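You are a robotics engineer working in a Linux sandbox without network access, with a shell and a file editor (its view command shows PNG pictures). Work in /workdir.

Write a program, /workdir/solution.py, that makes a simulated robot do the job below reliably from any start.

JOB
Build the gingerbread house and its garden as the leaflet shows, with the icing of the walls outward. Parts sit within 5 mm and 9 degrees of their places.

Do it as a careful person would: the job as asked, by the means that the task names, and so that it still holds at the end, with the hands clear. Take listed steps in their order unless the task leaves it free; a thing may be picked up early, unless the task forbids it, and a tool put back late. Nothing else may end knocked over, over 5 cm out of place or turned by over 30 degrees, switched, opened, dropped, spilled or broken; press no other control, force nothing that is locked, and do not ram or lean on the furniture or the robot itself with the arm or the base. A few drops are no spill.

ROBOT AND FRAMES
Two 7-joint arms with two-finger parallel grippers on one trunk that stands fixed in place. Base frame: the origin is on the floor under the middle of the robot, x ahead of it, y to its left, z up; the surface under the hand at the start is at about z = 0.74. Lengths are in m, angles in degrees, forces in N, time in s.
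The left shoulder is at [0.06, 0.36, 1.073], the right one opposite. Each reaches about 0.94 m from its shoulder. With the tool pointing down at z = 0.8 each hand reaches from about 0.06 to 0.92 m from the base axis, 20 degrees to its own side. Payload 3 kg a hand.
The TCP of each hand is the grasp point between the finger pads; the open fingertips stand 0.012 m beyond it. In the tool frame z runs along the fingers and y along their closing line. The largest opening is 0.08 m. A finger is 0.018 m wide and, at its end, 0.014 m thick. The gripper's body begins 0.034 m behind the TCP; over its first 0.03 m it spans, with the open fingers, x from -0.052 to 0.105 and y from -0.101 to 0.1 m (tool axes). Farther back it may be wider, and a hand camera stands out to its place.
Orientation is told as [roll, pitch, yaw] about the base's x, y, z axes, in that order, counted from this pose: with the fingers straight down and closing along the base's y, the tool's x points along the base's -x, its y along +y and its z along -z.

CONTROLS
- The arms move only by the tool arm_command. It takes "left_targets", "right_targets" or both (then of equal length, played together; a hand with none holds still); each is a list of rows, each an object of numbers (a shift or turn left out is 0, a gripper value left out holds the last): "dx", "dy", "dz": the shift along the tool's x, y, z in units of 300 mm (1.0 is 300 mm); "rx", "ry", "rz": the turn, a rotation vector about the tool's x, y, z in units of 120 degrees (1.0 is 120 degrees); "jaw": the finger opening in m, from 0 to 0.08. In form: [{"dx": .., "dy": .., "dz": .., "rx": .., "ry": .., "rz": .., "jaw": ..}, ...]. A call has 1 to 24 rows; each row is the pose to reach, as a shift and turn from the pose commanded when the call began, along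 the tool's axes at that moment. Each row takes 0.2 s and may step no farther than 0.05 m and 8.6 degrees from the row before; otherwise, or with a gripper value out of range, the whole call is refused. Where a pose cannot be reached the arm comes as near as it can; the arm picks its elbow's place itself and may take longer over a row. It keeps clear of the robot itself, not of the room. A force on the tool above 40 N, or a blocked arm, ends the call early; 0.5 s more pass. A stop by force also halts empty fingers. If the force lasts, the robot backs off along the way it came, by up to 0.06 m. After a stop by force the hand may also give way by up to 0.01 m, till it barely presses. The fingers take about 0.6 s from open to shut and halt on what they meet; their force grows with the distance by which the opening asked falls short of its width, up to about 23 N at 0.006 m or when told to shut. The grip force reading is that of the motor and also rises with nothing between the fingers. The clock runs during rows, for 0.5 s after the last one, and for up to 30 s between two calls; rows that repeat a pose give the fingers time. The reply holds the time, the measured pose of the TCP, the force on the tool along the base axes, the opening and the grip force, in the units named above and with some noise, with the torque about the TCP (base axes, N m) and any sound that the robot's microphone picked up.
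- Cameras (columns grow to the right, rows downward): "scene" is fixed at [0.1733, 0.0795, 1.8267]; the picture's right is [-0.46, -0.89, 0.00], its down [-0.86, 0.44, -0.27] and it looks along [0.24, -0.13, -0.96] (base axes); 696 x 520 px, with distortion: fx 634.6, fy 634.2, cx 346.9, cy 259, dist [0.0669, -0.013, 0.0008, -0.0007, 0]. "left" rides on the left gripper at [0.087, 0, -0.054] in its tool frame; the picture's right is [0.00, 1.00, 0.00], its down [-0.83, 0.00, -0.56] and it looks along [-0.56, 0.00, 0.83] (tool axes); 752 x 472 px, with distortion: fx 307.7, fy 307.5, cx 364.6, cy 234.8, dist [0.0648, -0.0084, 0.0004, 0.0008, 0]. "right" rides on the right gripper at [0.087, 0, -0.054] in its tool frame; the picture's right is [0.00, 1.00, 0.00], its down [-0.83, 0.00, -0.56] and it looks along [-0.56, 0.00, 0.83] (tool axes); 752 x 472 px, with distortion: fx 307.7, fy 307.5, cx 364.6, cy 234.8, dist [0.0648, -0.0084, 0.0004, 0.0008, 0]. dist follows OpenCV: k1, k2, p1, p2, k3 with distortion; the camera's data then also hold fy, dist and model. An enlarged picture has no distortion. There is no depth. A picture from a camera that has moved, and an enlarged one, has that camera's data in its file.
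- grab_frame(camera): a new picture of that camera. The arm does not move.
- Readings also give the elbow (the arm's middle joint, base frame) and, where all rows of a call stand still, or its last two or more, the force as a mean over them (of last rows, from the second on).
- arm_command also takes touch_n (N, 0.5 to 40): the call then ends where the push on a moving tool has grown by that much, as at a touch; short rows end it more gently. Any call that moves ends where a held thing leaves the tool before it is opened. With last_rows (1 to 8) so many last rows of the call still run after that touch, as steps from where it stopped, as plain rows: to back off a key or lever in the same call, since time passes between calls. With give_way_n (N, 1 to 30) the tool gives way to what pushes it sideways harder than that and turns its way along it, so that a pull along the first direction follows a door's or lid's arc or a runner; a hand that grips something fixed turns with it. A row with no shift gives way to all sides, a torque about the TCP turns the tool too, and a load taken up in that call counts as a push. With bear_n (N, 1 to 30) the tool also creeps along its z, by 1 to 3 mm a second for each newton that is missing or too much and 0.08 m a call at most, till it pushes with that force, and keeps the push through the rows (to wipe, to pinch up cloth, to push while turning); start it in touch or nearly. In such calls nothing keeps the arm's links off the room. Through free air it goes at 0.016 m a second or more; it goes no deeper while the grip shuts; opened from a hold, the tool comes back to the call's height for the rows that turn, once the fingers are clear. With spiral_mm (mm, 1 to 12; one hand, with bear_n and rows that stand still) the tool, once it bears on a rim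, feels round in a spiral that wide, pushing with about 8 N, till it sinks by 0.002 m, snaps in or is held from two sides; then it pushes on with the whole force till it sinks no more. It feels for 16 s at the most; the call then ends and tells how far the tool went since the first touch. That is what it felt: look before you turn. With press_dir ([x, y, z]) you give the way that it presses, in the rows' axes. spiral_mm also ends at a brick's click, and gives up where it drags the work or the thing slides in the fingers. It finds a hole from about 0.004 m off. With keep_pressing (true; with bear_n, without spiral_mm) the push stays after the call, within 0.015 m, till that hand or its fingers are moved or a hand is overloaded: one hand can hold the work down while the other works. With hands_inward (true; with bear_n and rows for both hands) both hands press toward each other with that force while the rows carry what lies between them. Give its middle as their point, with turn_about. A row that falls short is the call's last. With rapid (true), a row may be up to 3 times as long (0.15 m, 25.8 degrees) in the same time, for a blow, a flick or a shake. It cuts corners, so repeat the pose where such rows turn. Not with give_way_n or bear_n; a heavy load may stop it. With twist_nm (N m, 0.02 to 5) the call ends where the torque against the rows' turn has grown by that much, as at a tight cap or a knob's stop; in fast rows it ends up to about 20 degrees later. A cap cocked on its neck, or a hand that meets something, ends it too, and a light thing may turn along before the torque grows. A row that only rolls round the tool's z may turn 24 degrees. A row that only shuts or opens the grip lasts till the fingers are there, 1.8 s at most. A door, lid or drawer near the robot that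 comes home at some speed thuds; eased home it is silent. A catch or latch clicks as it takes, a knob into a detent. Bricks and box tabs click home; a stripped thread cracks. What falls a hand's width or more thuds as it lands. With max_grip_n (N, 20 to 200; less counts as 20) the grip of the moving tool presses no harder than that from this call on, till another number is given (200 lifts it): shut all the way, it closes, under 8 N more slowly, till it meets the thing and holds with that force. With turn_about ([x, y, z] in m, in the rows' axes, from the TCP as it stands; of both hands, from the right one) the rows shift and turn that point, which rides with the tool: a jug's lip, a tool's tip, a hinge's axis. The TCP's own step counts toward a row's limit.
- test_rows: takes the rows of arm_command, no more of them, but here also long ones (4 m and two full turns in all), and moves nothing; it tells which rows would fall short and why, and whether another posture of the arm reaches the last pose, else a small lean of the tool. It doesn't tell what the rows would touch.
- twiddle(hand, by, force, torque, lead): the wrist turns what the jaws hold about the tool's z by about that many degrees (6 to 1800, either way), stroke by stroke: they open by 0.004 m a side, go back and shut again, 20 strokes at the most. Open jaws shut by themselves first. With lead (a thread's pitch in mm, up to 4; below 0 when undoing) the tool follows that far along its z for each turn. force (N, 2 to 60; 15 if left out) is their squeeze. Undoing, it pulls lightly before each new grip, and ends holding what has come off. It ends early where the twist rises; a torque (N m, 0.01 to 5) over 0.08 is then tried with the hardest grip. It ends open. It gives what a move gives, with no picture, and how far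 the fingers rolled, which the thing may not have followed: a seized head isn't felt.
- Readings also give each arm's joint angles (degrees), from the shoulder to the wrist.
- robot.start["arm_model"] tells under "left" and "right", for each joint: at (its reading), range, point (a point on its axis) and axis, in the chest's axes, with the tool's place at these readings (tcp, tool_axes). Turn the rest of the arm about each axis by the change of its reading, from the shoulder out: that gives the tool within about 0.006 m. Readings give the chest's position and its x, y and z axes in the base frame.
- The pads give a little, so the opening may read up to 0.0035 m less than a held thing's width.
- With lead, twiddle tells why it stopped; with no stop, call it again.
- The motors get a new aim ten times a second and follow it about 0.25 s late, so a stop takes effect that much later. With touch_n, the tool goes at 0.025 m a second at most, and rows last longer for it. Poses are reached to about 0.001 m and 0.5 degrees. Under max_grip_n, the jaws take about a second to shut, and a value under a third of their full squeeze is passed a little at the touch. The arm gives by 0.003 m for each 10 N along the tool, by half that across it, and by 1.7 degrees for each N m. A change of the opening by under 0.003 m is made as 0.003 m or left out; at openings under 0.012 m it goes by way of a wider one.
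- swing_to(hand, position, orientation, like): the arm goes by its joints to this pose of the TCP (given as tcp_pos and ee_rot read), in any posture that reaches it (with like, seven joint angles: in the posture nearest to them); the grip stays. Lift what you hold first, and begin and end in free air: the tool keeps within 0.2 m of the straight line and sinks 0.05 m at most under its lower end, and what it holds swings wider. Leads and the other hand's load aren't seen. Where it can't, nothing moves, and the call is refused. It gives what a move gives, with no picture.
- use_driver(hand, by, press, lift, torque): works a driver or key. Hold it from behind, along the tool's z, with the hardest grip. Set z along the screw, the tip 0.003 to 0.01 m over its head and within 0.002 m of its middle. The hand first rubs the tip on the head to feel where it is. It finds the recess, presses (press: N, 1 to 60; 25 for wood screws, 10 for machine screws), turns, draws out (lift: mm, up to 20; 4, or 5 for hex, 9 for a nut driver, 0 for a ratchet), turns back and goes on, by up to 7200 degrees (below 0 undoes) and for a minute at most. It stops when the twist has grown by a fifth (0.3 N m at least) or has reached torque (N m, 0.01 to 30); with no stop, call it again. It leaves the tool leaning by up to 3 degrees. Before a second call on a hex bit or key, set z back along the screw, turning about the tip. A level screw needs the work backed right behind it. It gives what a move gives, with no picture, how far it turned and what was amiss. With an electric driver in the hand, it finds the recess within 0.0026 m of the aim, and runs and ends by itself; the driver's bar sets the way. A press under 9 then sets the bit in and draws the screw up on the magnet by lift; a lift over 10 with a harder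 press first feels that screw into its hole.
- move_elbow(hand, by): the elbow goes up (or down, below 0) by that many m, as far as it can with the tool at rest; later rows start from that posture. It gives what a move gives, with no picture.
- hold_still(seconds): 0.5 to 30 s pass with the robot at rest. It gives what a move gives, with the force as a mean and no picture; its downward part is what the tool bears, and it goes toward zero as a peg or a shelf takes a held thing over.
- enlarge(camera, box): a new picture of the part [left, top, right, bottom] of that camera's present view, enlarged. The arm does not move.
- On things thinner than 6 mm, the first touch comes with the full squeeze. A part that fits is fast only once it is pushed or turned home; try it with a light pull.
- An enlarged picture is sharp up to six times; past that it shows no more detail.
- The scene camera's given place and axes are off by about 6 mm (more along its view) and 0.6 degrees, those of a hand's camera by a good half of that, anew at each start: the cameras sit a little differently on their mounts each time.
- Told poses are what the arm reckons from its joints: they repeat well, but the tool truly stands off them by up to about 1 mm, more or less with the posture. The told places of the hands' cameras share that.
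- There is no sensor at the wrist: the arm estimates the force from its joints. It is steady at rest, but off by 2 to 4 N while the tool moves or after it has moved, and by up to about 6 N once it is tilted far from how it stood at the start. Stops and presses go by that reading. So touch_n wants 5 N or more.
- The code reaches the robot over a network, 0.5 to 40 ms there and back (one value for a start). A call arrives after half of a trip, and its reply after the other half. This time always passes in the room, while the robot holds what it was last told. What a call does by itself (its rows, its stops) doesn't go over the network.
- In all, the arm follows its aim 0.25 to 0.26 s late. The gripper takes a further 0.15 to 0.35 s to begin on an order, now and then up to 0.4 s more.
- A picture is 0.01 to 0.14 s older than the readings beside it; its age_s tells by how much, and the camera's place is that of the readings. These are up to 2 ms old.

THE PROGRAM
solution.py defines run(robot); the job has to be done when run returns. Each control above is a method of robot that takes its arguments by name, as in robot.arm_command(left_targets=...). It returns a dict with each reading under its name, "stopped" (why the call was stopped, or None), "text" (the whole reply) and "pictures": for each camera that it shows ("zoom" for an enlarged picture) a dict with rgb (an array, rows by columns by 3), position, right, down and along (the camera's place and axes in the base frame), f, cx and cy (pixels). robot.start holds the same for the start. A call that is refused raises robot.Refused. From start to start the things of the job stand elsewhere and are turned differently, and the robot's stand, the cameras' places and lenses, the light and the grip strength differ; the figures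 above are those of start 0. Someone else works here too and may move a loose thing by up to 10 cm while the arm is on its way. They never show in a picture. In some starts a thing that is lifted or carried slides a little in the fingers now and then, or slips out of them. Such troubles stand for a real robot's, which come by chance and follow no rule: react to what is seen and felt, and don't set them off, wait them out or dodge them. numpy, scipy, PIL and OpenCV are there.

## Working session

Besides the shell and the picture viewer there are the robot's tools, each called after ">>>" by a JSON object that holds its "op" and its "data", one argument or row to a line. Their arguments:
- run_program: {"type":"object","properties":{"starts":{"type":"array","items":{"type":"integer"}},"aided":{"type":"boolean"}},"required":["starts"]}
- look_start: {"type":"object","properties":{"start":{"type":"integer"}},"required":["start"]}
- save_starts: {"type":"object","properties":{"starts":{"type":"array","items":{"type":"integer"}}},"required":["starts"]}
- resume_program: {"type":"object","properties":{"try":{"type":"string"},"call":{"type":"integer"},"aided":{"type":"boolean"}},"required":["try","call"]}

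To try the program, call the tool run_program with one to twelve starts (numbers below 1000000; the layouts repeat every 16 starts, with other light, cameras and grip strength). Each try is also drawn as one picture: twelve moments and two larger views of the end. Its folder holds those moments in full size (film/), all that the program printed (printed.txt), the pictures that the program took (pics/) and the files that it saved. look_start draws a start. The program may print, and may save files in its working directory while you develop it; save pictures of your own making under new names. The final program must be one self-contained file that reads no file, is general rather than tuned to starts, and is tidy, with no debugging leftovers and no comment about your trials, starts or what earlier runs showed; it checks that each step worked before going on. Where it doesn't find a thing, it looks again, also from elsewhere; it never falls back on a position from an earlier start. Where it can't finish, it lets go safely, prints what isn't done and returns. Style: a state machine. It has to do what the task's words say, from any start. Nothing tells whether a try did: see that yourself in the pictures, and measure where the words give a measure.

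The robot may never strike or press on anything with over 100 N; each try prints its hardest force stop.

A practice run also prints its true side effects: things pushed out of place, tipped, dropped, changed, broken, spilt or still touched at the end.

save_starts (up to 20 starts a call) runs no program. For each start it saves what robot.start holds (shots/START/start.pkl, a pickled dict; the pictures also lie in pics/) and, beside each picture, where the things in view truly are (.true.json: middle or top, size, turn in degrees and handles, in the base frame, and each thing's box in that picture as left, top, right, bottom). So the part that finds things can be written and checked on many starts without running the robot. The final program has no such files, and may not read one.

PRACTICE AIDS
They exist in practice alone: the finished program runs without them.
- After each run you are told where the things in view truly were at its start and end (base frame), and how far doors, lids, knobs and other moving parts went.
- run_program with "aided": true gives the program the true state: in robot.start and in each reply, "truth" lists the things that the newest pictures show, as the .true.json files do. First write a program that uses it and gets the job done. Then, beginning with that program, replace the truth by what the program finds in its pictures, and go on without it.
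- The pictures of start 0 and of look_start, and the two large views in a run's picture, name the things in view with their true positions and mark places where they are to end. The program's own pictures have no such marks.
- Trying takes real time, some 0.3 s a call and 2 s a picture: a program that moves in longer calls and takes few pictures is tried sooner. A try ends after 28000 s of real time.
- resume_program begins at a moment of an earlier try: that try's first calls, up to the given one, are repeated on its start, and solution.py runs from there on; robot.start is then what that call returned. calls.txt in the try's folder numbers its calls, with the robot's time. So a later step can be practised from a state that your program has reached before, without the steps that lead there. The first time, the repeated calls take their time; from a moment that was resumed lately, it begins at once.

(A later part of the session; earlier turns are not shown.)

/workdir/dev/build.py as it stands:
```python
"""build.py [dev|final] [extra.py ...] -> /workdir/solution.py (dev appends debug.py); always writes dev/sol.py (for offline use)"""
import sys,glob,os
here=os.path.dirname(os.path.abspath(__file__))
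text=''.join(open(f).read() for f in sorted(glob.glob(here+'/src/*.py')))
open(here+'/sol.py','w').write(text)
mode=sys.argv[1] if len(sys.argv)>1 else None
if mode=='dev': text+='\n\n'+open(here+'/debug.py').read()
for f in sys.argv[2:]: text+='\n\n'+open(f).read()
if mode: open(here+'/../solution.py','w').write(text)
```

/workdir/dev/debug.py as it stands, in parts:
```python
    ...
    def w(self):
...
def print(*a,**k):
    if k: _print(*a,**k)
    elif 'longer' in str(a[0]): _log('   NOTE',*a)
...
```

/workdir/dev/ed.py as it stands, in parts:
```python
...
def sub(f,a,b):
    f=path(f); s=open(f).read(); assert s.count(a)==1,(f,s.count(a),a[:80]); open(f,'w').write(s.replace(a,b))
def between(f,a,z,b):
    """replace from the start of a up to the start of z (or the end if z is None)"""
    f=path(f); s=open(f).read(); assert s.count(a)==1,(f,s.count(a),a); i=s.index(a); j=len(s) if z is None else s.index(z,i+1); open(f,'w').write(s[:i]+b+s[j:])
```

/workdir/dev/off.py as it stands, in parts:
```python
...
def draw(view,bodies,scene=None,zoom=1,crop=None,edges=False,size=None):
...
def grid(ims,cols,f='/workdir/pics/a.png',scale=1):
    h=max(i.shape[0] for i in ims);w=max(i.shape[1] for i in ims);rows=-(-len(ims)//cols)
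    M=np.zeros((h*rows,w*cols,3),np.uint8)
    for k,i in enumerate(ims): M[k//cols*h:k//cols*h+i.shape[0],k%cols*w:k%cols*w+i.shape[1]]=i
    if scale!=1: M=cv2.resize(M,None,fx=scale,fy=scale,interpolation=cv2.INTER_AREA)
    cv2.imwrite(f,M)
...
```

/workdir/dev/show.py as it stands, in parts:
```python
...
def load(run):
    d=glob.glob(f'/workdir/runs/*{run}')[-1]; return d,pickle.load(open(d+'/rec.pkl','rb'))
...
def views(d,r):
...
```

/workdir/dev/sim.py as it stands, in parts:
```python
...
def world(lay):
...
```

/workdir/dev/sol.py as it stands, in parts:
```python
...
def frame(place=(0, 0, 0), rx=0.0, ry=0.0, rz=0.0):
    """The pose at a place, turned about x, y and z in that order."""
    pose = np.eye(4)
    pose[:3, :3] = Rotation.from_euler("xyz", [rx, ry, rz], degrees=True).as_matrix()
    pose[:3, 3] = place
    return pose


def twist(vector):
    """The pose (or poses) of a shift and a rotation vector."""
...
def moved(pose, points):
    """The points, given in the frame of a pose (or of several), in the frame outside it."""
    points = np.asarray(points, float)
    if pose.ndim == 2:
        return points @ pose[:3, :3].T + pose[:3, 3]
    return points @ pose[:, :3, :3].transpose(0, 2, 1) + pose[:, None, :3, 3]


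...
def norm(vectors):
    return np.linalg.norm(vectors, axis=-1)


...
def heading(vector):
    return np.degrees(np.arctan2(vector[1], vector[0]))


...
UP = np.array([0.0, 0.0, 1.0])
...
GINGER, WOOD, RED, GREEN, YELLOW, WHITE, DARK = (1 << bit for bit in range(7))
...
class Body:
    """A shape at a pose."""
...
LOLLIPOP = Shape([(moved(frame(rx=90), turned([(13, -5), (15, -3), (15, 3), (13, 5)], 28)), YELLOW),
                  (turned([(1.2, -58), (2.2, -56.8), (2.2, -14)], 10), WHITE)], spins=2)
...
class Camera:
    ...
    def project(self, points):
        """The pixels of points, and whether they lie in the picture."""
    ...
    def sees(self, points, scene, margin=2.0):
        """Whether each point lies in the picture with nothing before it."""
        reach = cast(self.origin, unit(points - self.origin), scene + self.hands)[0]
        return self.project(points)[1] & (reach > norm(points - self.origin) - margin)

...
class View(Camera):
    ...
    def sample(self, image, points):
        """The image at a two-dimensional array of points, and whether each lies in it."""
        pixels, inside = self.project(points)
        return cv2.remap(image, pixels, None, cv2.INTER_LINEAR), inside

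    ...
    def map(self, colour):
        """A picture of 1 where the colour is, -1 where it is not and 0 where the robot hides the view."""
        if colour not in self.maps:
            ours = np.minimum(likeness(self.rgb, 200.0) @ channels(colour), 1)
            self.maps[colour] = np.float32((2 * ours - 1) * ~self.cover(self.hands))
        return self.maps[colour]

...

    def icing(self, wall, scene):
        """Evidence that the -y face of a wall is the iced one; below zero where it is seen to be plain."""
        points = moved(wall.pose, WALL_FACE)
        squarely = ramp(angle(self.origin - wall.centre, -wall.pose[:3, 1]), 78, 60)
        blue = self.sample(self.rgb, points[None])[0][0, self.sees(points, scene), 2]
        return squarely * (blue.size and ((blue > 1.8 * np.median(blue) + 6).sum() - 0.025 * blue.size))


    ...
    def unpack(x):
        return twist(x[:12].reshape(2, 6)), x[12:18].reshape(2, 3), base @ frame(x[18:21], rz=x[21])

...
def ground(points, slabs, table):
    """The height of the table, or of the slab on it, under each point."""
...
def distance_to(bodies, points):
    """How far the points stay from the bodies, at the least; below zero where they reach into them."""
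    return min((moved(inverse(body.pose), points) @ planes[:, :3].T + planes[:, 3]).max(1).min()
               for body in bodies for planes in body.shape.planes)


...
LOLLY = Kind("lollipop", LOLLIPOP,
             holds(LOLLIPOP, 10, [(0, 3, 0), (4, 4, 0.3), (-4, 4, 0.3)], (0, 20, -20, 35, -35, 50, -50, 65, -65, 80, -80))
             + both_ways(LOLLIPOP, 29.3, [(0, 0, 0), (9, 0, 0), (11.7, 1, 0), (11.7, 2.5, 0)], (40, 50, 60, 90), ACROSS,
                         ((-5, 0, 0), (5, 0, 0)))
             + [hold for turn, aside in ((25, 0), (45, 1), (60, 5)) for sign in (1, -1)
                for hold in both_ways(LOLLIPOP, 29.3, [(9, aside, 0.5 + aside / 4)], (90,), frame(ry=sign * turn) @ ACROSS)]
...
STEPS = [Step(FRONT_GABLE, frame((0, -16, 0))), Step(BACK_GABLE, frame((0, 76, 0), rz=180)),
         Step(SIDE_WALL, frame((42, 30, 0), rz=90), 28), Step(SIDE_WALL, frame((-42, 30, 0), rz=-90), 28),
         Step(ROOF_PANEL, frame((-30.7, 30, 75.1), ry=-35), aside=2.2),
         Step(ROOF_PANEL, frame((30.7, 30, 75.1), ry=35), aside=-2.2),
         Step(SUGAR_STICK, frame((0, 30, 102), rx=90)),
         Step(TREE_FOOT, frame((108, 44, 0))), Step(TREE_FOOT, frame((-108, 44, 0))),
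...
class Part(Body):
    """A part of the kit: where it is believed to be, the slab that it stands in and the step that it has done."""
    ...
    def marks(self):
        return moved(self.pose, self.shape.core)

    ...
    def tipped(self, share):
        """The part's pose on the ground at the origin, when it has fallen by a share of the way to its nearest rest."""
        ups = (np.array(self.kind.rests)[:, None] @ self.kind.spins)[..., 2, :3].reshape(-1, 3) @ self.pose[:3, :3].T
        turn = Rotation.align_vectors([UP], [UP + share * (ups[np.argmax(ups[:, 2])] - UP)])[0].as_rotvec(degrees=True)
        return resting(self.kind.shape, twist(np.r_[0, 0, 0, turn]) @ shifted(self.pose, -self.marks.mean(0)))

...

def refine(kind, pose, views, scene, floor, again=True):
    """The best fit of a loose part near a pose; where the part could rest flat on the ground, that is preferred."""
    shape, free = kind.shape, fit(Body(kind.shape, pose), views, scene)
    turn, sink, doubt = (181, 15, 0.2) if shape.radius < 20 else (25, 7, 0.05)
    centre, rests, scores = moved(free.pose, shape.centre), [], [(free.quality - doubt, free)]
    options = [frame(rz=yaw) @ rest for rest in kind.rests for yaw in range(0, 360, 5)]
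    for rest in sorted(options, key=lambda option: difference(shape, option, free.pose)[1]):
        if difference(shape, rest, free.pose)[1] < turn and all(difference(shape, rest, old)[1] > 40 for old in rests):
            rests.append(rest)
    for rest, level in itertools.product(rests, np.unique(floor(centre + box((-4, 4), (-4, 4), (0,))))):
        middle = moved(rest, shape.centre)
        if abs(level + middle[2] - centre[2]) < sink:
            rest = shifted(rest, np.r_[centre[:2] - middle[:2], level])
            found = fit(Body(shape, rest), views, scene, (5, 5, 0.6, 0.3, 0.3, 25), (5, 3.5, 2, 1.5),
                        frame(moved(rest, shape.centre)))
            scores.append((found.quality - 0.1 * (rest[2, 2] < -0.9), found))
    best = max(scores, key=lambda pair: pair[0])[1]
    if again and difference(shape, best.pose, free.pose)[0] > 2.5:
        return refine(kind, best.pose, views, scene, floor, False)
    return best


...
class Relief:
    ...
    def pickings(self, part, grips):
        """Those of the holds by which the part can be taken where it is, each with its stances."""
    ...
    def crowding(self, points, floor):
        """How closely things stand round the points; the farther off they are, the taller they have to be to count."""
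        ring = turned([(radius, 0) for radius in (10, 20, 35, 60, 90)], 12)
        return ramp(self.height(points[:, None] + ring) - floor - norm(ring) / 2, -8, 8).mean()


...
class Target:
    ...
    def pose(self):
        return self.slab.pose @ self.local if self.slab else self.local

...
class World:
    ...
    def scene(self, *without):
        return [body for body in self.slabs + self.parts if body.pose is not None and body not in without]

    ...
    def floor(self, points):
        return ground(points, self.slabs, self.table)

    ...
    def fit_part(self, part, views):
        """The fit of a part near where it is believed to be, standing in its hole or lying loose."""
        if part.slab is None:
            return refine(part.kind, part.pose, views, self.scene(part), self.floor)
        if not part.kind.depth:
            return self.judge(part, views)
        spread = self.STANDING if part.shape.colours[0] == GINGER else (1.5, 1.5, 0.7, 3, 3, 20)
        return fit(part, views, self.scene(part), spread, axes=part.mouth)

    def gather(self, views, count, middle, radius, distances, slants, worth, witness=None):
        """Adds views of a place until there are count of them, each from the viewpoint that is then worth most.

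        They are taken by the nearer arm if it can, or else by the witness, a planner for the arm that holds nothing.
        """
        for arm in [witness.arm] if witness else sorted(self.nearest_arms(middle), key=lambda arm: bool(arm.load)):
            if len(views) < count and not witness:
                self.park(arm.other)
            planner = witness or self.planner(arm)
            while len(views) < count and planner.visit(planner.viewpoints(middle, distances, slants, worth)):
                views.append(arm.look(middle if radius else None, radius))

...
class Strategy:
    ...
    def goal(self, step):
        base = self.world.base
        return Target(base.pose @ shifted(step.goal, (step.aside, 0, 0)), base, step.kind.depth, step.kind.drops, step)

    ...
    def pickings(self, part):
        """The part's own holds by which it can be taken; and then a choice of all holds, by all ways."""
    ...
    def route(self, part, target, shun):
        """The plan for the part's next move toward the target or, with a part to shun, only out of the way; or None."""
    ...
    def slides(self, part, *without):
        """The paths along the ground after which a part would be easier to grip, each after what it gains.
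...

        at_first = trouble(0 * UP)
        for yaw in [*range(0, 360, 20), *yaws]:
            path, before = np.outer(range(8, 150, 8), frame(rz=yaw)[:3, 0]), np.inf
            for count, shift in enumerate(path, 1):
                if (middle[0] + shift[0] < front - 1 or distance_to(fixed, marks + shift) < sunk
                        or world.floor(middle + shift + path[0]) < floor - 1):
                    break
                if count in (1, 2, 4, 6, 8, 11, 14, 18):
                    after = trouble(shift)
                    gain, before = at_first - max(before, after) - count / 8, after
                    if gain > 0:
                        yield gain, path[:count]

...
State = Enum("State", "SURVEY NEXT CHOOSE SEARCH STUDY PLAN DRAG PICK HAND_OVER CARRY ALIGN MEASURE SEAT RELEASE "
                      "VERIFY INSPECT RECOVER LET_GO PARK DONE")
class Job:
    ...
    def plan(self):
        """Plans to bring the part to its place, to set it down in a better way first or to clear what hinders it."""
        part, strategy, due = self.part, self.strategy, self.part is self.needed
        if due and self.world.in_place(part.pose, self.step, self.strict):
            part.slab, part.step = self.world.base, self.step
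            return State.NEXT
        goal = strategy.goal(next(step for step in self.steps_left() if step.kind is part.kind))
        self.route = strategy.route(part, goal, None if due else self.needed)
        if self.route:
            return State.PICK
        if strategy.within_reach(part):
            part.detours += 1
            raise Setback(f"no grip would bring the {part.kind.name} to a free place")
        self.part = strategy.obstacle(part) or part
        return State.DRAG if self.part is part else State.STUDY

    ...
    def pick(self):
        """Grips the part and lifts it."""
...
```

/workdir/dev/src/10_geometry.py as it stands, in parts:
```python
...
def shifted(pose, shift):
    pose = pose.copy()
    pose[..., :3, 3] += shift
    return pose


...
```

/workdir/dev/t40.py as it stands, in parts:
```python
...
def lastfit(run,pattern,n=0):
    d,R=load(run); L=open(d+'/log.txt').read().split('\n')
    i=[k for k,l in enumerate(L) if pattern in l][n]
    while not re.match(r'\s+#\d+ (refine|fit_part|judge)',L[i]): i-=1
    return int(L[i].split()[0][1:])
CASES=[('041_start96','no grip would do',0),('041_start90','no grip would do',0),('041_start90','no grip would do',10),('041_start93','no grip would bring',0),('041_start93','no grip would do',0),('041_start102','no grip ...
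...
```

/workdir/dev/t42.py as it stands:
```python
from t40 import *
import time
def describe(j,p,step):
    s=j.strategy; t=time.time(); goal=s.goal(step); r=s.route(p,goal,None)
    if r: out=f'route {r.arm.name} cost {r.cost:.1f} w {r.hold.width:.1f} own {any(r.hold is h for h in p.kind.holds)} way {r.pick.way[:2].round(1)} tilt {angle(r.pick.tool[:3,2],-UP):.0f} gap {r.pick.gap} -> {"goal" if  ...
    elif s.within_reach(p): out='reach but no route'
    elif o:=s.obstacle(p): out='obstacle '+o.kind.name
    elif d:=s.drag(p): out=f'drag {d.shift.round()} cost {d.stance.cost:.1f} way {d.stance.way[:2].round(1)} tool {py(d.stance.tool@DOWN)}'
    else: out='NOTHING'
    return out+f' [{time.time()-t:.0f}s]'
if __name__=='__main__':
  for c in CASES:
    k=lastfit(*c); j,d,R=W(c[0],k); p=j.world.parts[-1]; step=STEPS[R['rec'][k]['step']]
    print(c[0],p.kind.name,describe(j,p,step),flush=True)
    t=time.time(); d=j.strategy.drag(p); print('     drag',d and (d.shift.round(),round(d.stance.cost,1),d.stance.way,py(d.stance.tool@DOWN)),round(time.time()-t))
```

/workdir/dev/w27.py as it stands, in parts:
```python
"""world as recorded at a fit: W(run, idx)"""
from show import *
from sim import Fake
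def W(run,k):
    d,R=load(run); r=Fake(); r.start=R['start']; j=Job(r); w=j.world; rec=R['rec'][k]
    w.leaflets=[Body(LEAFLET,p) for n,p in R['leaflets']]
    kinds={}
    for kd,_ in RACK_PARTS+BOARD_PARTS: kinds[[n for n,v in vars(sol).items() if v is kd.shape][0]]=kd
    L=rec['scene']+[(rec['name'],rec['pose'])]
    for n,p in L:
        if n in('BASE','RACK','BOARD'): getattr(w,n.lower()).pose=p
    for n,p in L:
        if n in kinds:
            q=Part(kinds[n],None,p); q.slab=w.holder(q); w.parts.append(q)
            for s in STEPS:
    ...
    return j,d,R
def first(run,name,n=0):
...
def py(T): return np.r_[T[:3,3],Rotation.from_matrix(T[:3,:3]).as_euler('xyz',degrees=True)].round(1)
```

View /workdir/pics/a.png

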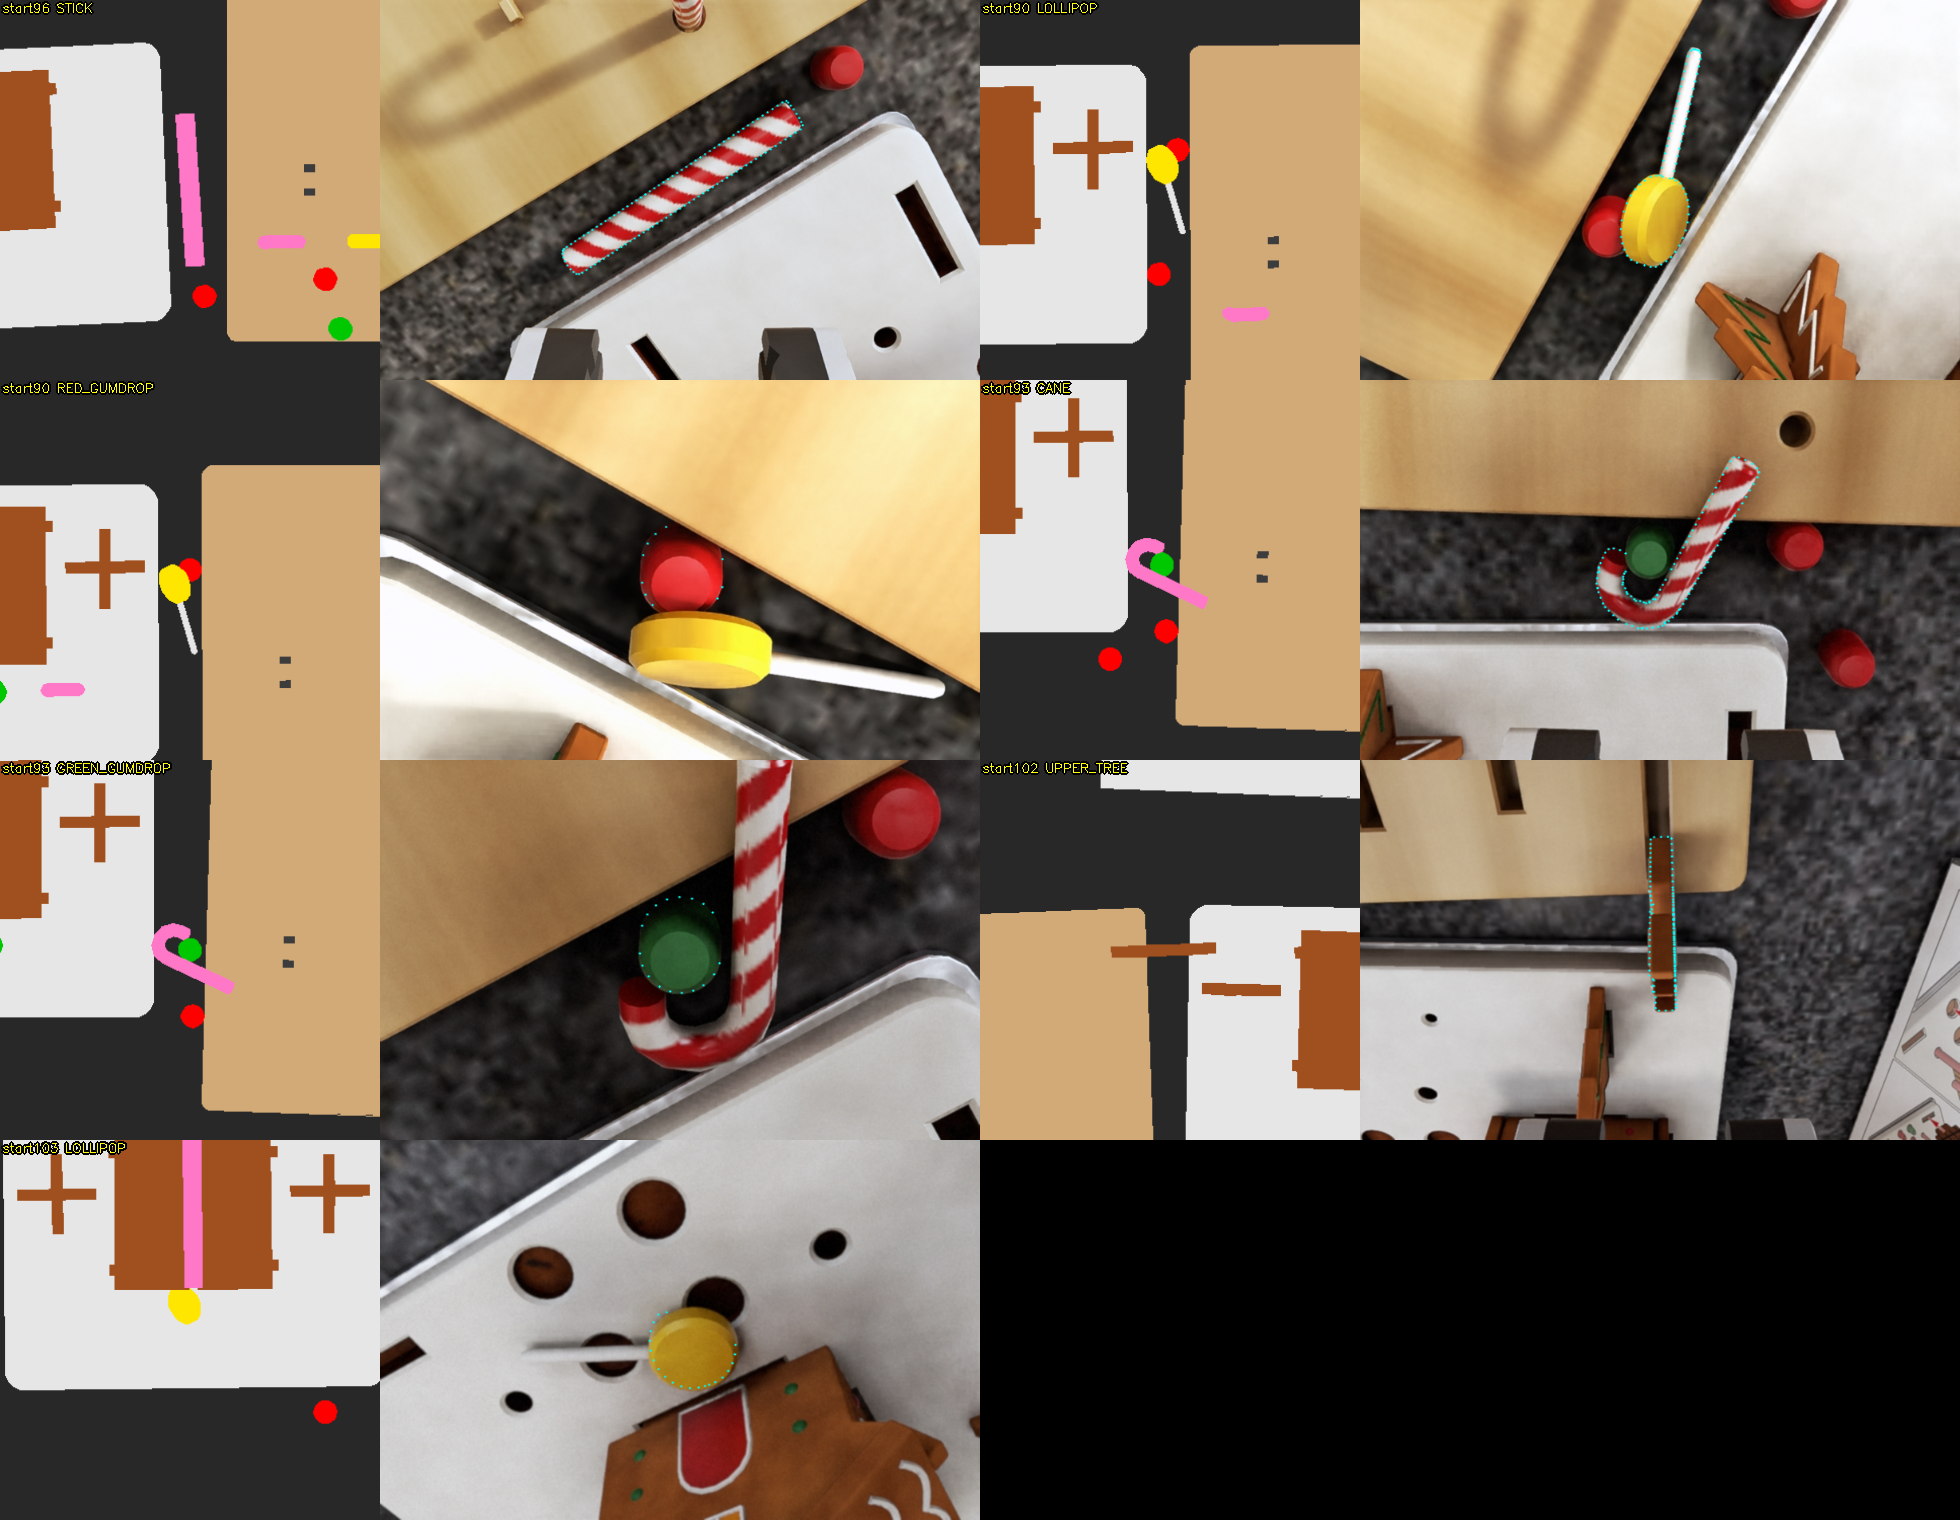

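```bash
cd /workdir/dev && cat > t43.py <<'E'
from t40 import *
c=CASES[1]; k=lastfit(*c); j,d,R=W(c[0],k); p=j.world.parts[-1]; s=j.strategy; w=j.world
print(py(p.pose),[py(b.pose) for b in w.slabs])
for g,path in s.slides(p): print(round(g,1),path[-1].round())
relief=w.relief(p); marks=p.marks; middle=marks.mean(0); floor=w.floor(middle)
fixed=[b for b in w.scene(p) if b in w.slabs or b.slab]+w.leaflets
fallen=shifted(p.tipped(1),np.r_[middle[:2],floor]); print('fallen',py(fallen))
for dx in list(range(-144,145,16)):
    sh=np.array([dx,0,0.]); pk=relief.pickings(Part(p.kind,None,shifted(fallen,sh)),p.kind.holds)
    print(dx,round(distance_to(fixed,marks+sh),1),round(min([14]+[h.cost+st[0].cost for h,st in pk]),1),round(20*relief.crowding(marks+sh,floor),1))
E
OMP_NUM_THREADS=1 python t43.py; sed -n 1,92p src/10_geometry.py | grep -n "^def\|^[A-Z]"; cat src/20_shapes.py | sed -n 1,200p
```

```text
[ 546.6 -132.8  754.1  -69.4  -54.2  -90.8] [array([515. ,  29.9, 759.5,  -0. ,  -0. , -89.8]), array([494.6, 324.5, 757.5,  -0. ,   0. , -89.8]), array([ 495.3, -265. ,  757.5,    0. ,    0. ,  -89.8])]
0.3 [112.   0.   0.]
0.0 [-16.   0.   0.]
0.3 [112.   0.   0.]
0.0 [-16.  -0.   0.]
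0.3 [112.   0.   0.]
0.0 [-16.  -0.   0.]
fallen [ 546.2 -131.8  755.     0.   -77.2 -156.3]
-144 6.6 14 2.3
-128 3.1 14 3.0
-112 3.2 14 3.6
-96 3.2 14 4.1
-80 3.3 14 4.3
-64 3.3 14 4.1
-48 3.4 14 3.8
-32 3.4 14 3.7
-16 3.5 14 3.8
0 3.5 14 4.3
16 3.6 14 4.5
32 3.6 14 4.2
48 3.7 14 3.9
64 3.7 14 3.3
80 7.0 14 2.5
96 6.9 1.6 2.1
112 6.9 0.4 2.0
128 6.8 1.0 2.4
144 7.7 14 3.5
3:The job is a state machine (class Job): survey the table, then for each part of the leaflet
7:Lengths are in mm and angles in degrees; a pose is a 4x4 matrix in the robot's base frame.
24:def frame(place=(0, 0, 0), rx=0.0, ry=0.0, rz=0.0):
32:def twist(vector):
42:def offset(origin, pose):
48:def inverse(pose):
52:def moved(pose, points):
60:def shifted(pose, shift):
66:def raised(pose, height):
70:def norm(vectors):
74:def unit(vectors):
78:def angle(a, b):
82:def heading(vector):
86:def ramp(value, zero, one):
90:UP = np.array([0.0, 0.0, 1.0])
91:DOWN = frame(ry=180)
92:HALF_TURN = frame(rz=180)


# --------------------------------------------------------------------------------------- shapes

GINGER, WOOD, RED, GREEN, YELLOW, WHITE, DARK = (1 << bit for bit in range(7))
STRIPED = RED | WHITE

Rim = namedtuple("Rim", "point tangent outward faces colour")


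class Shape:
    """A solid made of convex pieces, each a cloud of corners with a colour, and of dark holes in its top.

    It looks the same after each of spins equal turns about its z.
    """

    def __init__(self, pieces, holes=(), spins=1, spacing=2.5, rim_above=-np.inf):
        self.pieces = [np.asarray(corners, float) for corners, _ in pieces]
        self.colours = np.array([colour for _, colour in pieces])
        self.corners = np.vstack(self.pieces)
        self.centre = (self.corners.min(0) + self.corners.max(0)) / 2
        self.radius = norm(self.corners - self.centre).max()
        self.holes = holes
        self.spins = np.array([frame(rz=360 * k / spins) for k in range(spins)])
        self.hulls = [ConvexHull(corners) for corners in self.pieces]
        self.planes = [np.unique(hull.equations.round(5), axis=0) for hull in self.hulls]
        samples = [sample for hull, colour in zip(self.hulls, self.colours)
                   for sample in self._edges(hull, colour, spacing) if sample[0][2] > rim_above]
        samples += [sample for hole in holes for sample in self._hole(hole)]
        self.rim = Rim(*(np.array(column) for column in zip(*samples)))
        self.core, self.core_colour = self._core()

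    @staticmethod
    def _edges(hull, colour, spacing):
        for face, (corners, neighbours) in enumerate(zip(hull.simplices, hull.neighbors)):
            for opposite, other in enumerate(neighbours):
                normals = hull.equations[[face, other], :3]
                if other > face and normals[0] @ normals[1] < 0.9999:
                    a, b = hull.points[np.delete(corners, opposite)]
                    for point in along(a, b, spacing):
                        yield point, unit(b - a), normals.sum(0), normals, colour

    @staticmethod
    def _hole(outline):
        for a, b in zip(outline, np.roll(outline, -1, 0)):
            outward = np.cross(unit(b - a), UP)
            for point in along(a, b, 3.0):
                yield point, unit(b - a), outward, (UP - 1.5 * outward, -UP), DARK

    def _core(self):
        """Points spread through the solid, with their colours."""
        random = np.random.default_rng(0)
        share = np.array([hull.area for hull in self.hulls])
        points, colours = [], []
        for corners, planes, colour, count in zip(self.pieces, self.planes, self.colours, 80 * share / share.sum()):
            cloud = random.uniform(corners.min(0), corners.max(0), (2000, 3))
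            cloud = cloud[(cloud @ planes[:, :3].T + planes[:, 3]).max(1) < -1.0]
            gap = norm(cloud - cloud.mean(0))
            for _ in range(max(int(count), 6)):
                points.append(cloud[np.argmax(gap)])
                colours.append(colour)
                gap = np.minimum(gap, norm(cloud - points[-1]))
        return np.array(points), np.array(colours)

    def squashed(self, axis, ratio):
        """The shape as it is when pressed to a share of its width along an axis."""
        return Shape([(corners + (ratio - 1) * np.outer((corners - self.centre) @ axis, axis), colour)
                      for corners, colour in zip(self.pieces, self.colours)], spins=len(self.spins))

    @cached_property
    def skin(self):
        """The corners, and points along the edges and over the faces."""
        faces = [along(start, end, 5.0) for hull in self.hulls for a, b, c in hull.points[hull.simplices]
                 for start, end in zip(np.linspace(a, b, 24), np.linspace(a, c, 24))]
        return np.vstack([thinned(self.corners, 2.0), thinned(self.rim.point, 3.5), thinned(np.vstack(faces), 8.0)])


class Body:
    """A shape at a pose."""

    def __init__(self, shape, pose=None):
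        self.shape, self.pose = shape, pose

    @property
    def centre(self):
        return moved(self.pose, self.shape.centre)


def difference(shape, pose, other):
    """How far the shape's middle is shifted between two poses, and the least angle by which it is turned."""
    shift = norm(moved(pose, shape.centre) - moved(other, shape.centre))
    if len(shape.spins) > 2:
        turn = angle(pose[:3, 2], other[:3, 2])
        return shift, min(turn, 180 - turn) if shape is STICK else turn
    return shift, min(norm(offset(pose @ spin, other)[3:]) for spin in shape.spins)


def along(a, b, spacing):
    count = max(1, int(round(norm(b - a) / spacing)))
    return a + (np.arange(count)[:, None] + 0.5) / count * (b - a)


def thinned(points, spacing):
    return points[np.unique(np.round(points / spacing), axis=0, return_index=True)[1]]


def box(xs, ys, zs):
    return np.array(list(itertools.product(xs, ys, zs)), float)


def turned(profile, sides=20):
    """The corners of a solid of revolution about z, from (radius, height) pairs."""
    turns = np.arange(sides) * 2 * np.pi / sides
    return np.array([(r * np.cos(a), r * np.sin(a), z) for r, z in profile for a in turns])


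def rod(a, b, radius):
    axis = unit(np.subtract(b, a))
    side = unit(np.cross(axis, (0.0, 1.0, 0.0)))
    ring = turned([(radius, 0)], 12) @ np.array([side, np.cross(axis, side), axis])
    return np.vstack([ring + a, ring + b])


def slab(half_x, half_y, radius, bottom, top=0.0):
    ring = turned([(radius, bottom), (radius, top)], 16) @ frame(rz=11.25)[:3, :3]
    return ring + np.sign(ring) * (half_x - radius, half_y - radius, 0)


def biscuit(middles, sides=(), tab=None):
    """A plate in the xz plane, from the right halves of its middle pieces and from its pieces on the right."""
    outlines = [[(sign * x, z) for x, z in half for sign in (1, -1)] for half in middles]
    outlines += [[(sign * x, z) for x, z in side] for side in sides for sign in (1, -1)]
    pieces = [[(x, y, z) for x, z in outline for y in (-4, 4)] for outline in outlines]
    if tab:
        pieces.append(np.vstack([box((-tab, tab), (-4, 4), (0, -11)), box((3 - tab, tab - 3), (-1.5, 1.5), (-14,))]))
    return Shape([(corners, GINGER) for corners in pieces], spins=2)


def slot(x, y, half_x, half_y):
    return np.array([(x + i * half_x, y + j * half_y, -1.3) for i, j in ((1, 1), (-1, 1), (-1, -1), (1, -1))])


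def bore(x, y, radius):
    return turned([(radius, -1.3)], 16 if radius > 4 else 10) + (x, y, 0)


def cane():
    bend = [(12 - 12 * np.cos(a), 0, 46 + 12 * np.sin(a)) for a in np.linspace(0, np.pi, 7)]
    spine = np.array([(0, 0, -14)] + bend + [(24, 0, 39.5)], float)
    return Shape([(rod(a - unit(b - a) * (a[2] > 0), b, 4.9), STRIPED) for a, b in zip(spine, spine[1:])])


GABLE = biscuit([[(46, 0), (46, 63.3), (2.2, 94)]],
                [[(46, 38), (58.5, 45.5), (56, 56.3), (46, 63.3)],
                 [(58.5, 45.5), (66.5, 57.5), (61, 61.5), (56, 56.3)]], tab=30)
WALL = biscuit([[(41, 0), (41, 60)]], tab=24)
FENCE = biscuit([[(38, 0), (38, 24)]], [[(x - 9.5, 24), (x + 9.5, 24), (x, 32)] for x in (9.5, 28.5)], tab=22)
LOWER_TREE = biscuit([[(31, 0), (31, 2), (17, 22)], [(25.5, 22), (20, 31)]],
                     [[(4.6, 31), (20, 31), (12, 44), (4.6, 44)], [(4.6, 44), (19.5, 44), (7.3, 64), (4.6, 64)]], tab=14)
UPPER_TREE = biscuit([[(20, 31), (12, 44)], [(19.5, 44), (0.3, 76)]],
                     [[(4.6, 0), (31, 0), (31, 2), (17, 22), (4.6, 22)], [(4.6, 22), (25.5, 22), (20, 31), (4.6, 31)]])
ROOF = Shape([(turned([(10, 7), (10, 19.5), (8, 22)]), RED), (box((-33, 33), (-62, 62), (0, 7)), GINGER)],
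             spins=2)
STICK = Shape([(turned([(7, -60), (7, 60)]), STRIPED)], spins=24)
CANE = cane()
LOLLIPOP = Shape([(moved(frame(rx=90), turned([(13, -5), (15, -3), (15, 3), (13, 5)], 28)), YELLOW),
                  (turned([(1.2, -58), (2.2, -56.8), (2.2, -14)], 10), WHITE)], spins=2)
GUMDROP_PROFILE = [(8.5, 0), (9, 1), (8.6, 14), (7.8, 17.5), (6.2, 20)]
RED_GUMDROP = Shape([(turned(GUMDROP_PROFILE), RED)], spins=24)
GREEN_GUMDROP = Shape([(turned(GUMDROP_PROFILE), GREEN)], spins=24)

WALL_FACE = box(np.arange(-34, 35, 1.5), (-4.1,), np.arange(6, 55, 1.5))

BASE_HOLES = ([slot(0, y, 30.5, 4.25) for y in (-16, 76)] + [bore(-116, -38, 2.8)]
              + [hole for side in (-1, 1) for hole in (
                  slot(42 * side, 30, 4.25, 24.5), slot(108 * side, 44, 14.5, 4.25), slot(98 * side, -90, 22.5, 4.25),
                  bore(21 * side, -52, 9.7), bore(21 * side, -90, 9.7), bore(62 * side, -52, 5.1))])
BASE_HEIGHT, TRAY_HEIGHT = 20.0, 18.0
BASE = Shape([(slab(146.8, 106.8, 15, -BASE_HEIGHT), WHITE), (slab(150, 110, 15, -BASE_HEIGHT, -15), WHITE)],
             BASE_HOLES, spacing=8, rim_above=-0.1)
RACK = Shape([(slab(110, 145, 8, -TRAY_HEIGHT), WOOD)], spacing=6)
BOARD = Shape([(slab(110, 145, 8, -TRAY_HEIGHT), WOOD)]
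              + [(box((x - 4, x + 4), (y - 2.5, y + 2.5), (0, 8)), 0) for x in (-45, 45) for y in (-27.5, -8.5)],
              spacing=6)
LEAFLET = Shape([([(x, y, z) for x in (-230, 230) for y, z in ((0, 0), (120, 275), (150, 275), (260, 0))], WHITE)],
                spacing=50)
NEIGHBOURS = Shape([(box((-700, -160), (-250, 400), (-TRAY_HEIGHT, 60)), 0)], spacing=200)

FINGER = Shape([(box((-9, 9), (0, 14.5), (-7, 12)), DARK),
                (np.vstack([box((-9, 9), (2, 15), (-7,)), box((-10.5, 10.5), (2, 26), (-25, -34))]), WHITE)])
PALM = Shape([(np.vstack([box((-19, 19), (-101, 101), (-34,)), box((-31, 31), (-101, 101), (-100, -110))]), WHITE),
              (box((-52, -20), (-16, 16), (-46, -82)), DARK),
              ([(x, y, -h) for x, h in ((76, 62), (97, 49), (111, 69), (91, 83)) for y in (-14, 14)], DARK),
              ([(x, y, -h) for x, h in ((25, 88), (25, 102), (80, 66), (90, 80)) for y in (-10, 10)], DARK),
              (turned([(46, -105), (46, -160)], 12), WHITE)], spacing=4)
```

```bash
cd /workdir/dev && cat ed.py | head -20; cat > e1.py <<'E'
from ed import *
sub('65',"if count in (1, 2, 4, 6, 8, 11, 14, 18):","if count == 1 or count % 2 == 0:")
sub('70',"""        if self.route:
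            return State.PICK
""","""        if self.route:
            drag = self.route.pick.cost + self.setbacks > 11 and part.detours < 3 and strategy.drag(part)
            return State.DRAG if drag and drag.stance.cost < 0 else State.PICK
""")
sub('30',"""    def icing(self, wall, scene):""",'''    def streaks(self, lines, scene):
        """For each row of points: how much it runs along something a few millimetres wide, lighter or darker than its sides."""
        millimetre = self.focus[0] / norm(lines.mean((0, 1)) - self.origin)
        wide, narrow = (cv2.getStructuringElement(cv2.MORPH_ELLIPSE, (int(size * millimetre) | 1,) * 2) for size in (7, 2))
        grey = np.log(self.rgb.mean(-1) + 20)
        relief = cv2.morphologyEx(grey, cv2.MORPH_CLOSE, wide) - cv2.morphologyEx(grey, cv2.MORPH_OPEN, wide)
        shown = self.sees(lines.reshape(-1, 3), scene).reshape(lines.shape[:2])
        return np.sqrt(np.clip(self.sample(cv2.blur(relief, narrow.shape), lines)[0] * shown, 0, 0.15)).mean(1)

    def icing(self, wall, scene):''')
E
python e1.py; cd ..; python dev/build.py; cd dev; cat > t44.py <<'E'
from t40 import *
import matplotlib
E
cat > t44.py <<'E'
from t40 import *
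d,R=load('041_start103')
L=[(k,r) for k,r in enumerate(R['rec']) if r['name']=='LOLLIPOP' and r['who']=='refine']
ims=[]
for k,r in L[-12::2]:
    vs=views(d,r); sc=unpack(r['scene']); pose=r['pose']
    if abs(pose[2,3]-765)>6: continue
    flat=frame(pose[:3,3],rx=90)
    poses=flat@twist(np.outer(range(0,360,3),(0,0,0,0,1,0)))
    lines=moved(poses,np.outer(np.arange(-18,-56,-2),UP))
    S=np.array([v.streaks(lines,sc) for v in vs]); s=S.mean(0); b=np.argmax(s)
    far=np.abs((np.arange(120)-b+60)%120-60)>4
    print(k,round(r['q'],2),py(pose),len(vs),'best',b*3,round(s[b],3),'rival',np.argmax(s*far)*3,round((s*far).max(),3),'median',round(np.median(s),3))
    for v in vs[:2]:
        im=draw(v,[Body(LOLLIPOP,poses[b])],sc); px=v.project(lines[b])[0]
        ims.append(cv2.resize(im,(480,300)))
        for p in px: cv2.circle(ims[-1],(int(p[0]*480/v.size[0]),int(p[1]*300/v.size[1])),1,(255,0,0),-1)
grid(ims[:8],4)
E
python t44.py
```

```text
import glob
def path(f): return f if f.startswith('/') else glob.glob('/workdir/dev/src/'+f+'*')[0]
def sub(f,a,b):
    f=path(f); s=open(f).read(); assert s.count(a)==1,(f,s.count(a),a[:80]); open(f,'w').write(s.replace(a,b))
def between(f,a,z,b):
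    """replace from the start of a up to the start of z (or the end if z is None)"""
    f=path(f); s=open(f).read(); assert s.count(a)==1,(f,s.count(a),a); i=s.index(a); j=len(s) if z is None else s.index(z,i+1); open(f,'w').write(s[:i]+b+s[j:])
432 0.69 [ 426.7 -110.5  762.    62.5   48.3   80.7] 2 best 150 0.378 rival 165 0.297 median 0.172
434 0.72 [ 426.6 -110.9  765.5   89.8   -0.2   32.8] 2 best 150 0.379 rival 165 0.28 median 0.178
436 0.79 [ 426.9 -111.2  764.8   90.2    0.1  145.9] 2 best 150 0.376 rival 165 0.275 median 0.178
438 0.71 [ 426.9 -110.8  764.8   90.1    0.1  155.4] 2 best 150 0.382 rival 165 0.269 median 0.134
440 0.71 [ 427.1 -110.8  764.6   90.2    0.1  154.9] 2 best 150 0.38 rival 165 0.268 median 0.133
442 0.84 [ 426.6 -110.4  765.2   86.6    2.8   75.4] 2 best 150 0.382 rival 165 0.271 median 0.136
```

View /workdir/pics/a.png

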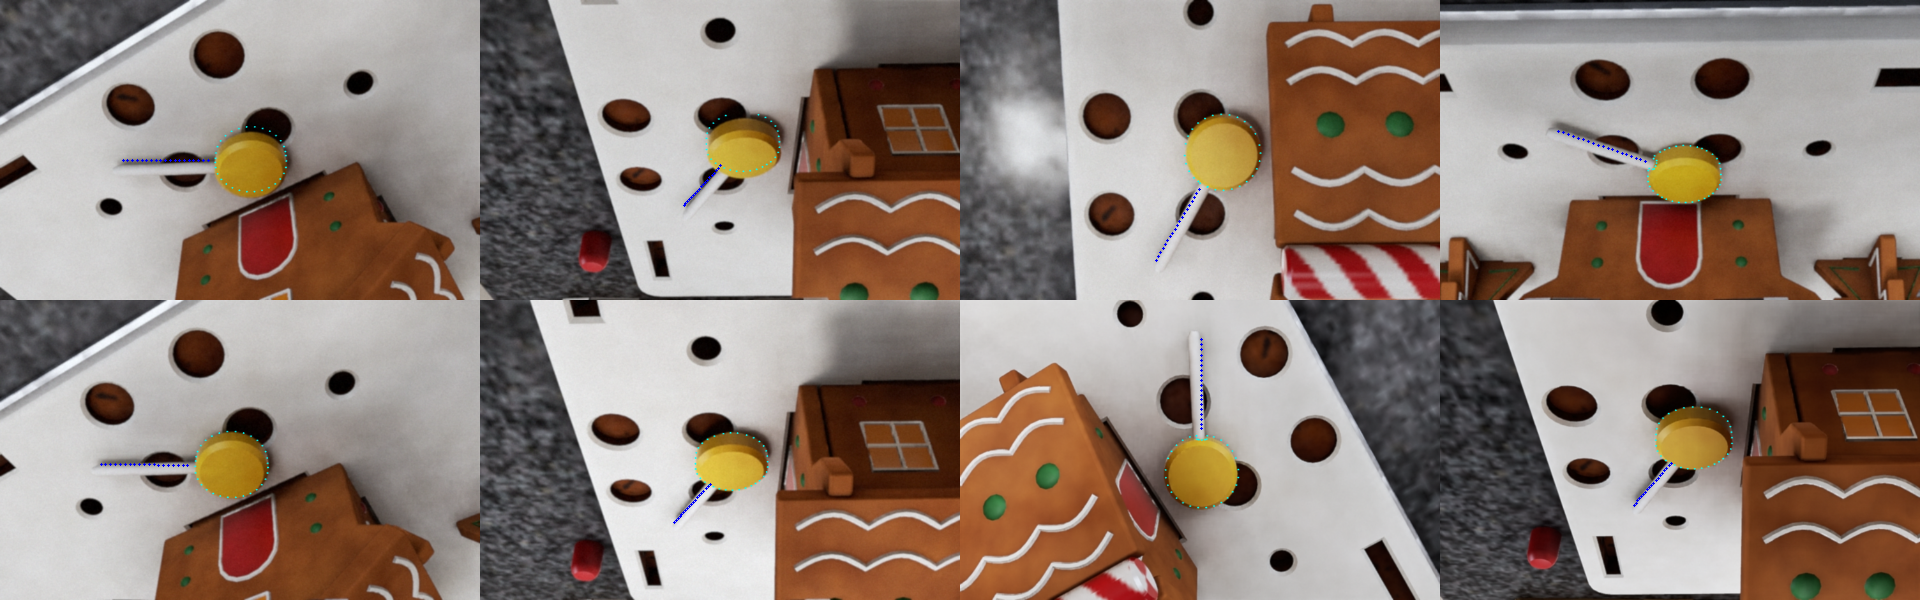

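```bash
cd /workdir/dev && cat > e2.py <<'E'
from ed import *
between('30',"    def streaks(self","    def icing(self",'''    def streaks(self, lines, scene):
        """For each row of points: how much it runs along something white and thin that stands out a little."""
        pixels = self.focus[0] / norm(lines.mean((0, 1)) - self.origin)
        disc = cv2.getStructuringElement(cv2.MORPH_ELLIPSE, (int(7 * pixels) | 1,) * 2)
        grey = np.log(self.rgb.mean(-1) + 20)
        fine = cv2.morphologyEx(grey, cv2.MORPH_CLOSE, disc) - cv2.morphologyEx(grey, cv2.MORPH_OPEN, disc)
        strength = np.sqrt(np.clip(self.sample(cv2.blur(fine, (int(2 * pixels) | 1,) * 2), lines)[0], 0, 0.2))
        shown = self.sees(lines.reshape(-1, 3), scene).reshape(strength.shape)
        return (strength * shown * (2 + self.sample(self.map(WHITE), lines)[0])).mean(1)

''')
sub('40',"def refine(kind, pose",'''def swivelled(pose, views, scene):
    """The lollipop's pose, turned about its head to where the views show the streak of its stick."""
    poses = pose @ twist(np.outer(range(0, 360, 2), (0, 0, 0, 0, 1, 0)))
    scores = sum(view.streaks(moved(poses, np.outer(range(-18, -56, -2), UP)), scene) for view in views)
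    return poses[np.argmax(ndimage.gaussian_filter1d(scores, 1.5, mode="wrap"))]


def refine(kind, pose''')
sub('65',"""        if part.slab is None:
            return refine(part.kind, part.pose, views, self.scene(part), self.floor)
""","""        if part.slab is None:
            return self.fit_loose(part, views)
""")
sub('65',"    def gather(self",'''    def fit_loose(self, part, views):
        """The fit of a loose part.  On the white base, the outline of the lollipop does not tell where its stick points."""
        scene = self.scene(part)
        found = refine(part.kind, part.pose, views, scene, self.floor)
        if part.kind is LOLLY and ground(found.pose[:3, 3], [self.base], 0.0):
            flat = shifted(LOLLY.rests[0], (*found.pose[:2, 3], self.base.pose[2, 3]))
            flat = refine(LOLLY, swivelled(flat, views, scene), views, scene, self.floor)
            found = flat if flat.quality > found.quality - 0.1 else found
            return found._replace(pose=swivelled(found.pose, views, scene))
        return found

    def gather(self''')
E
python e2.py; cd ..; python dev/build.py; cd dev; cat > t44.py <<'E'
from t40 import *
from t42 import describe
d,R=load('041_start103')
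L=[(k,r) for k,r in enumerate(R['rec']) if r['name']=='LOLLIPOP' and r['who']=='refine']
ims=[]
for k,r in L[::3]:
    j,d,R=W('041_start103',k); p=j.world.parts[-1]; vs=views(d,r)
    f=j.world.fit_loose(p,vs); print(k,py(r['pose']),py(f.pose),round(f.quality,2),round(heading(-f.pose[:3,2]),1))
p.pose=f.pose; print(describe(j,p,STEPS[11]))
c=CASES[1]; k=lastfit(*c); j,d,R=W(c[0],k); p=j.world.parts[-1]; print(describe(j,p,STEPS[11]))
c=CASES[0]; k=lastfit(*c); j,d,R=W(c[0],k); p=j.world.parts[-1]; print(j.strategy.route(p,j.strategy.goal(STEPS[6]),None).pick.cost)
E
OMP_NUM_THREADS=1 python t44.py
```

```text
419 [ 558.5 -466.6  763.1   90.3    0.1   -2.2] [ 558.5 -466.6  763.1   90.3    0.1   -2.2] 0.87 87.8
432 [ 426.7 -110.5  762.    62.5   48.3   80.7] [ 427.1 -111.1  764.9   90.1    0.1  151.2] 0.79 -118.8
435 [ 427.3 -111.   765.    89.8   -0.1   32.7] [ 427.2 -111.   765.    89.9    0.2  151.3] 0.87 -118.7
438 [ 426.9 -110.8  764.8   90.1    0.1  155.4] [ 426.9 -110.8  764.8   90.2    0.1  151.5] 0.71 -118.5
441 [ 426.6 -110.4  765.2   86.6    2.8   75.4] [ 426.6 -110.4  765.1   91.9    2.7  153. ] 0.84 -117.1
route right cost 10.7 w 29.8 own False way [-0.7  0.4] tilt 35 gap 4 -> [ 514.  -449.4  762.6   90.     0.    -2. ]  [7s]
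drag [112.   0.   0.] cost -9.5 way [0. 0.] tool [ 554.3 -133.5  789.2   27.5    4.6  -89.3] [11s]
9.42594618263457
```

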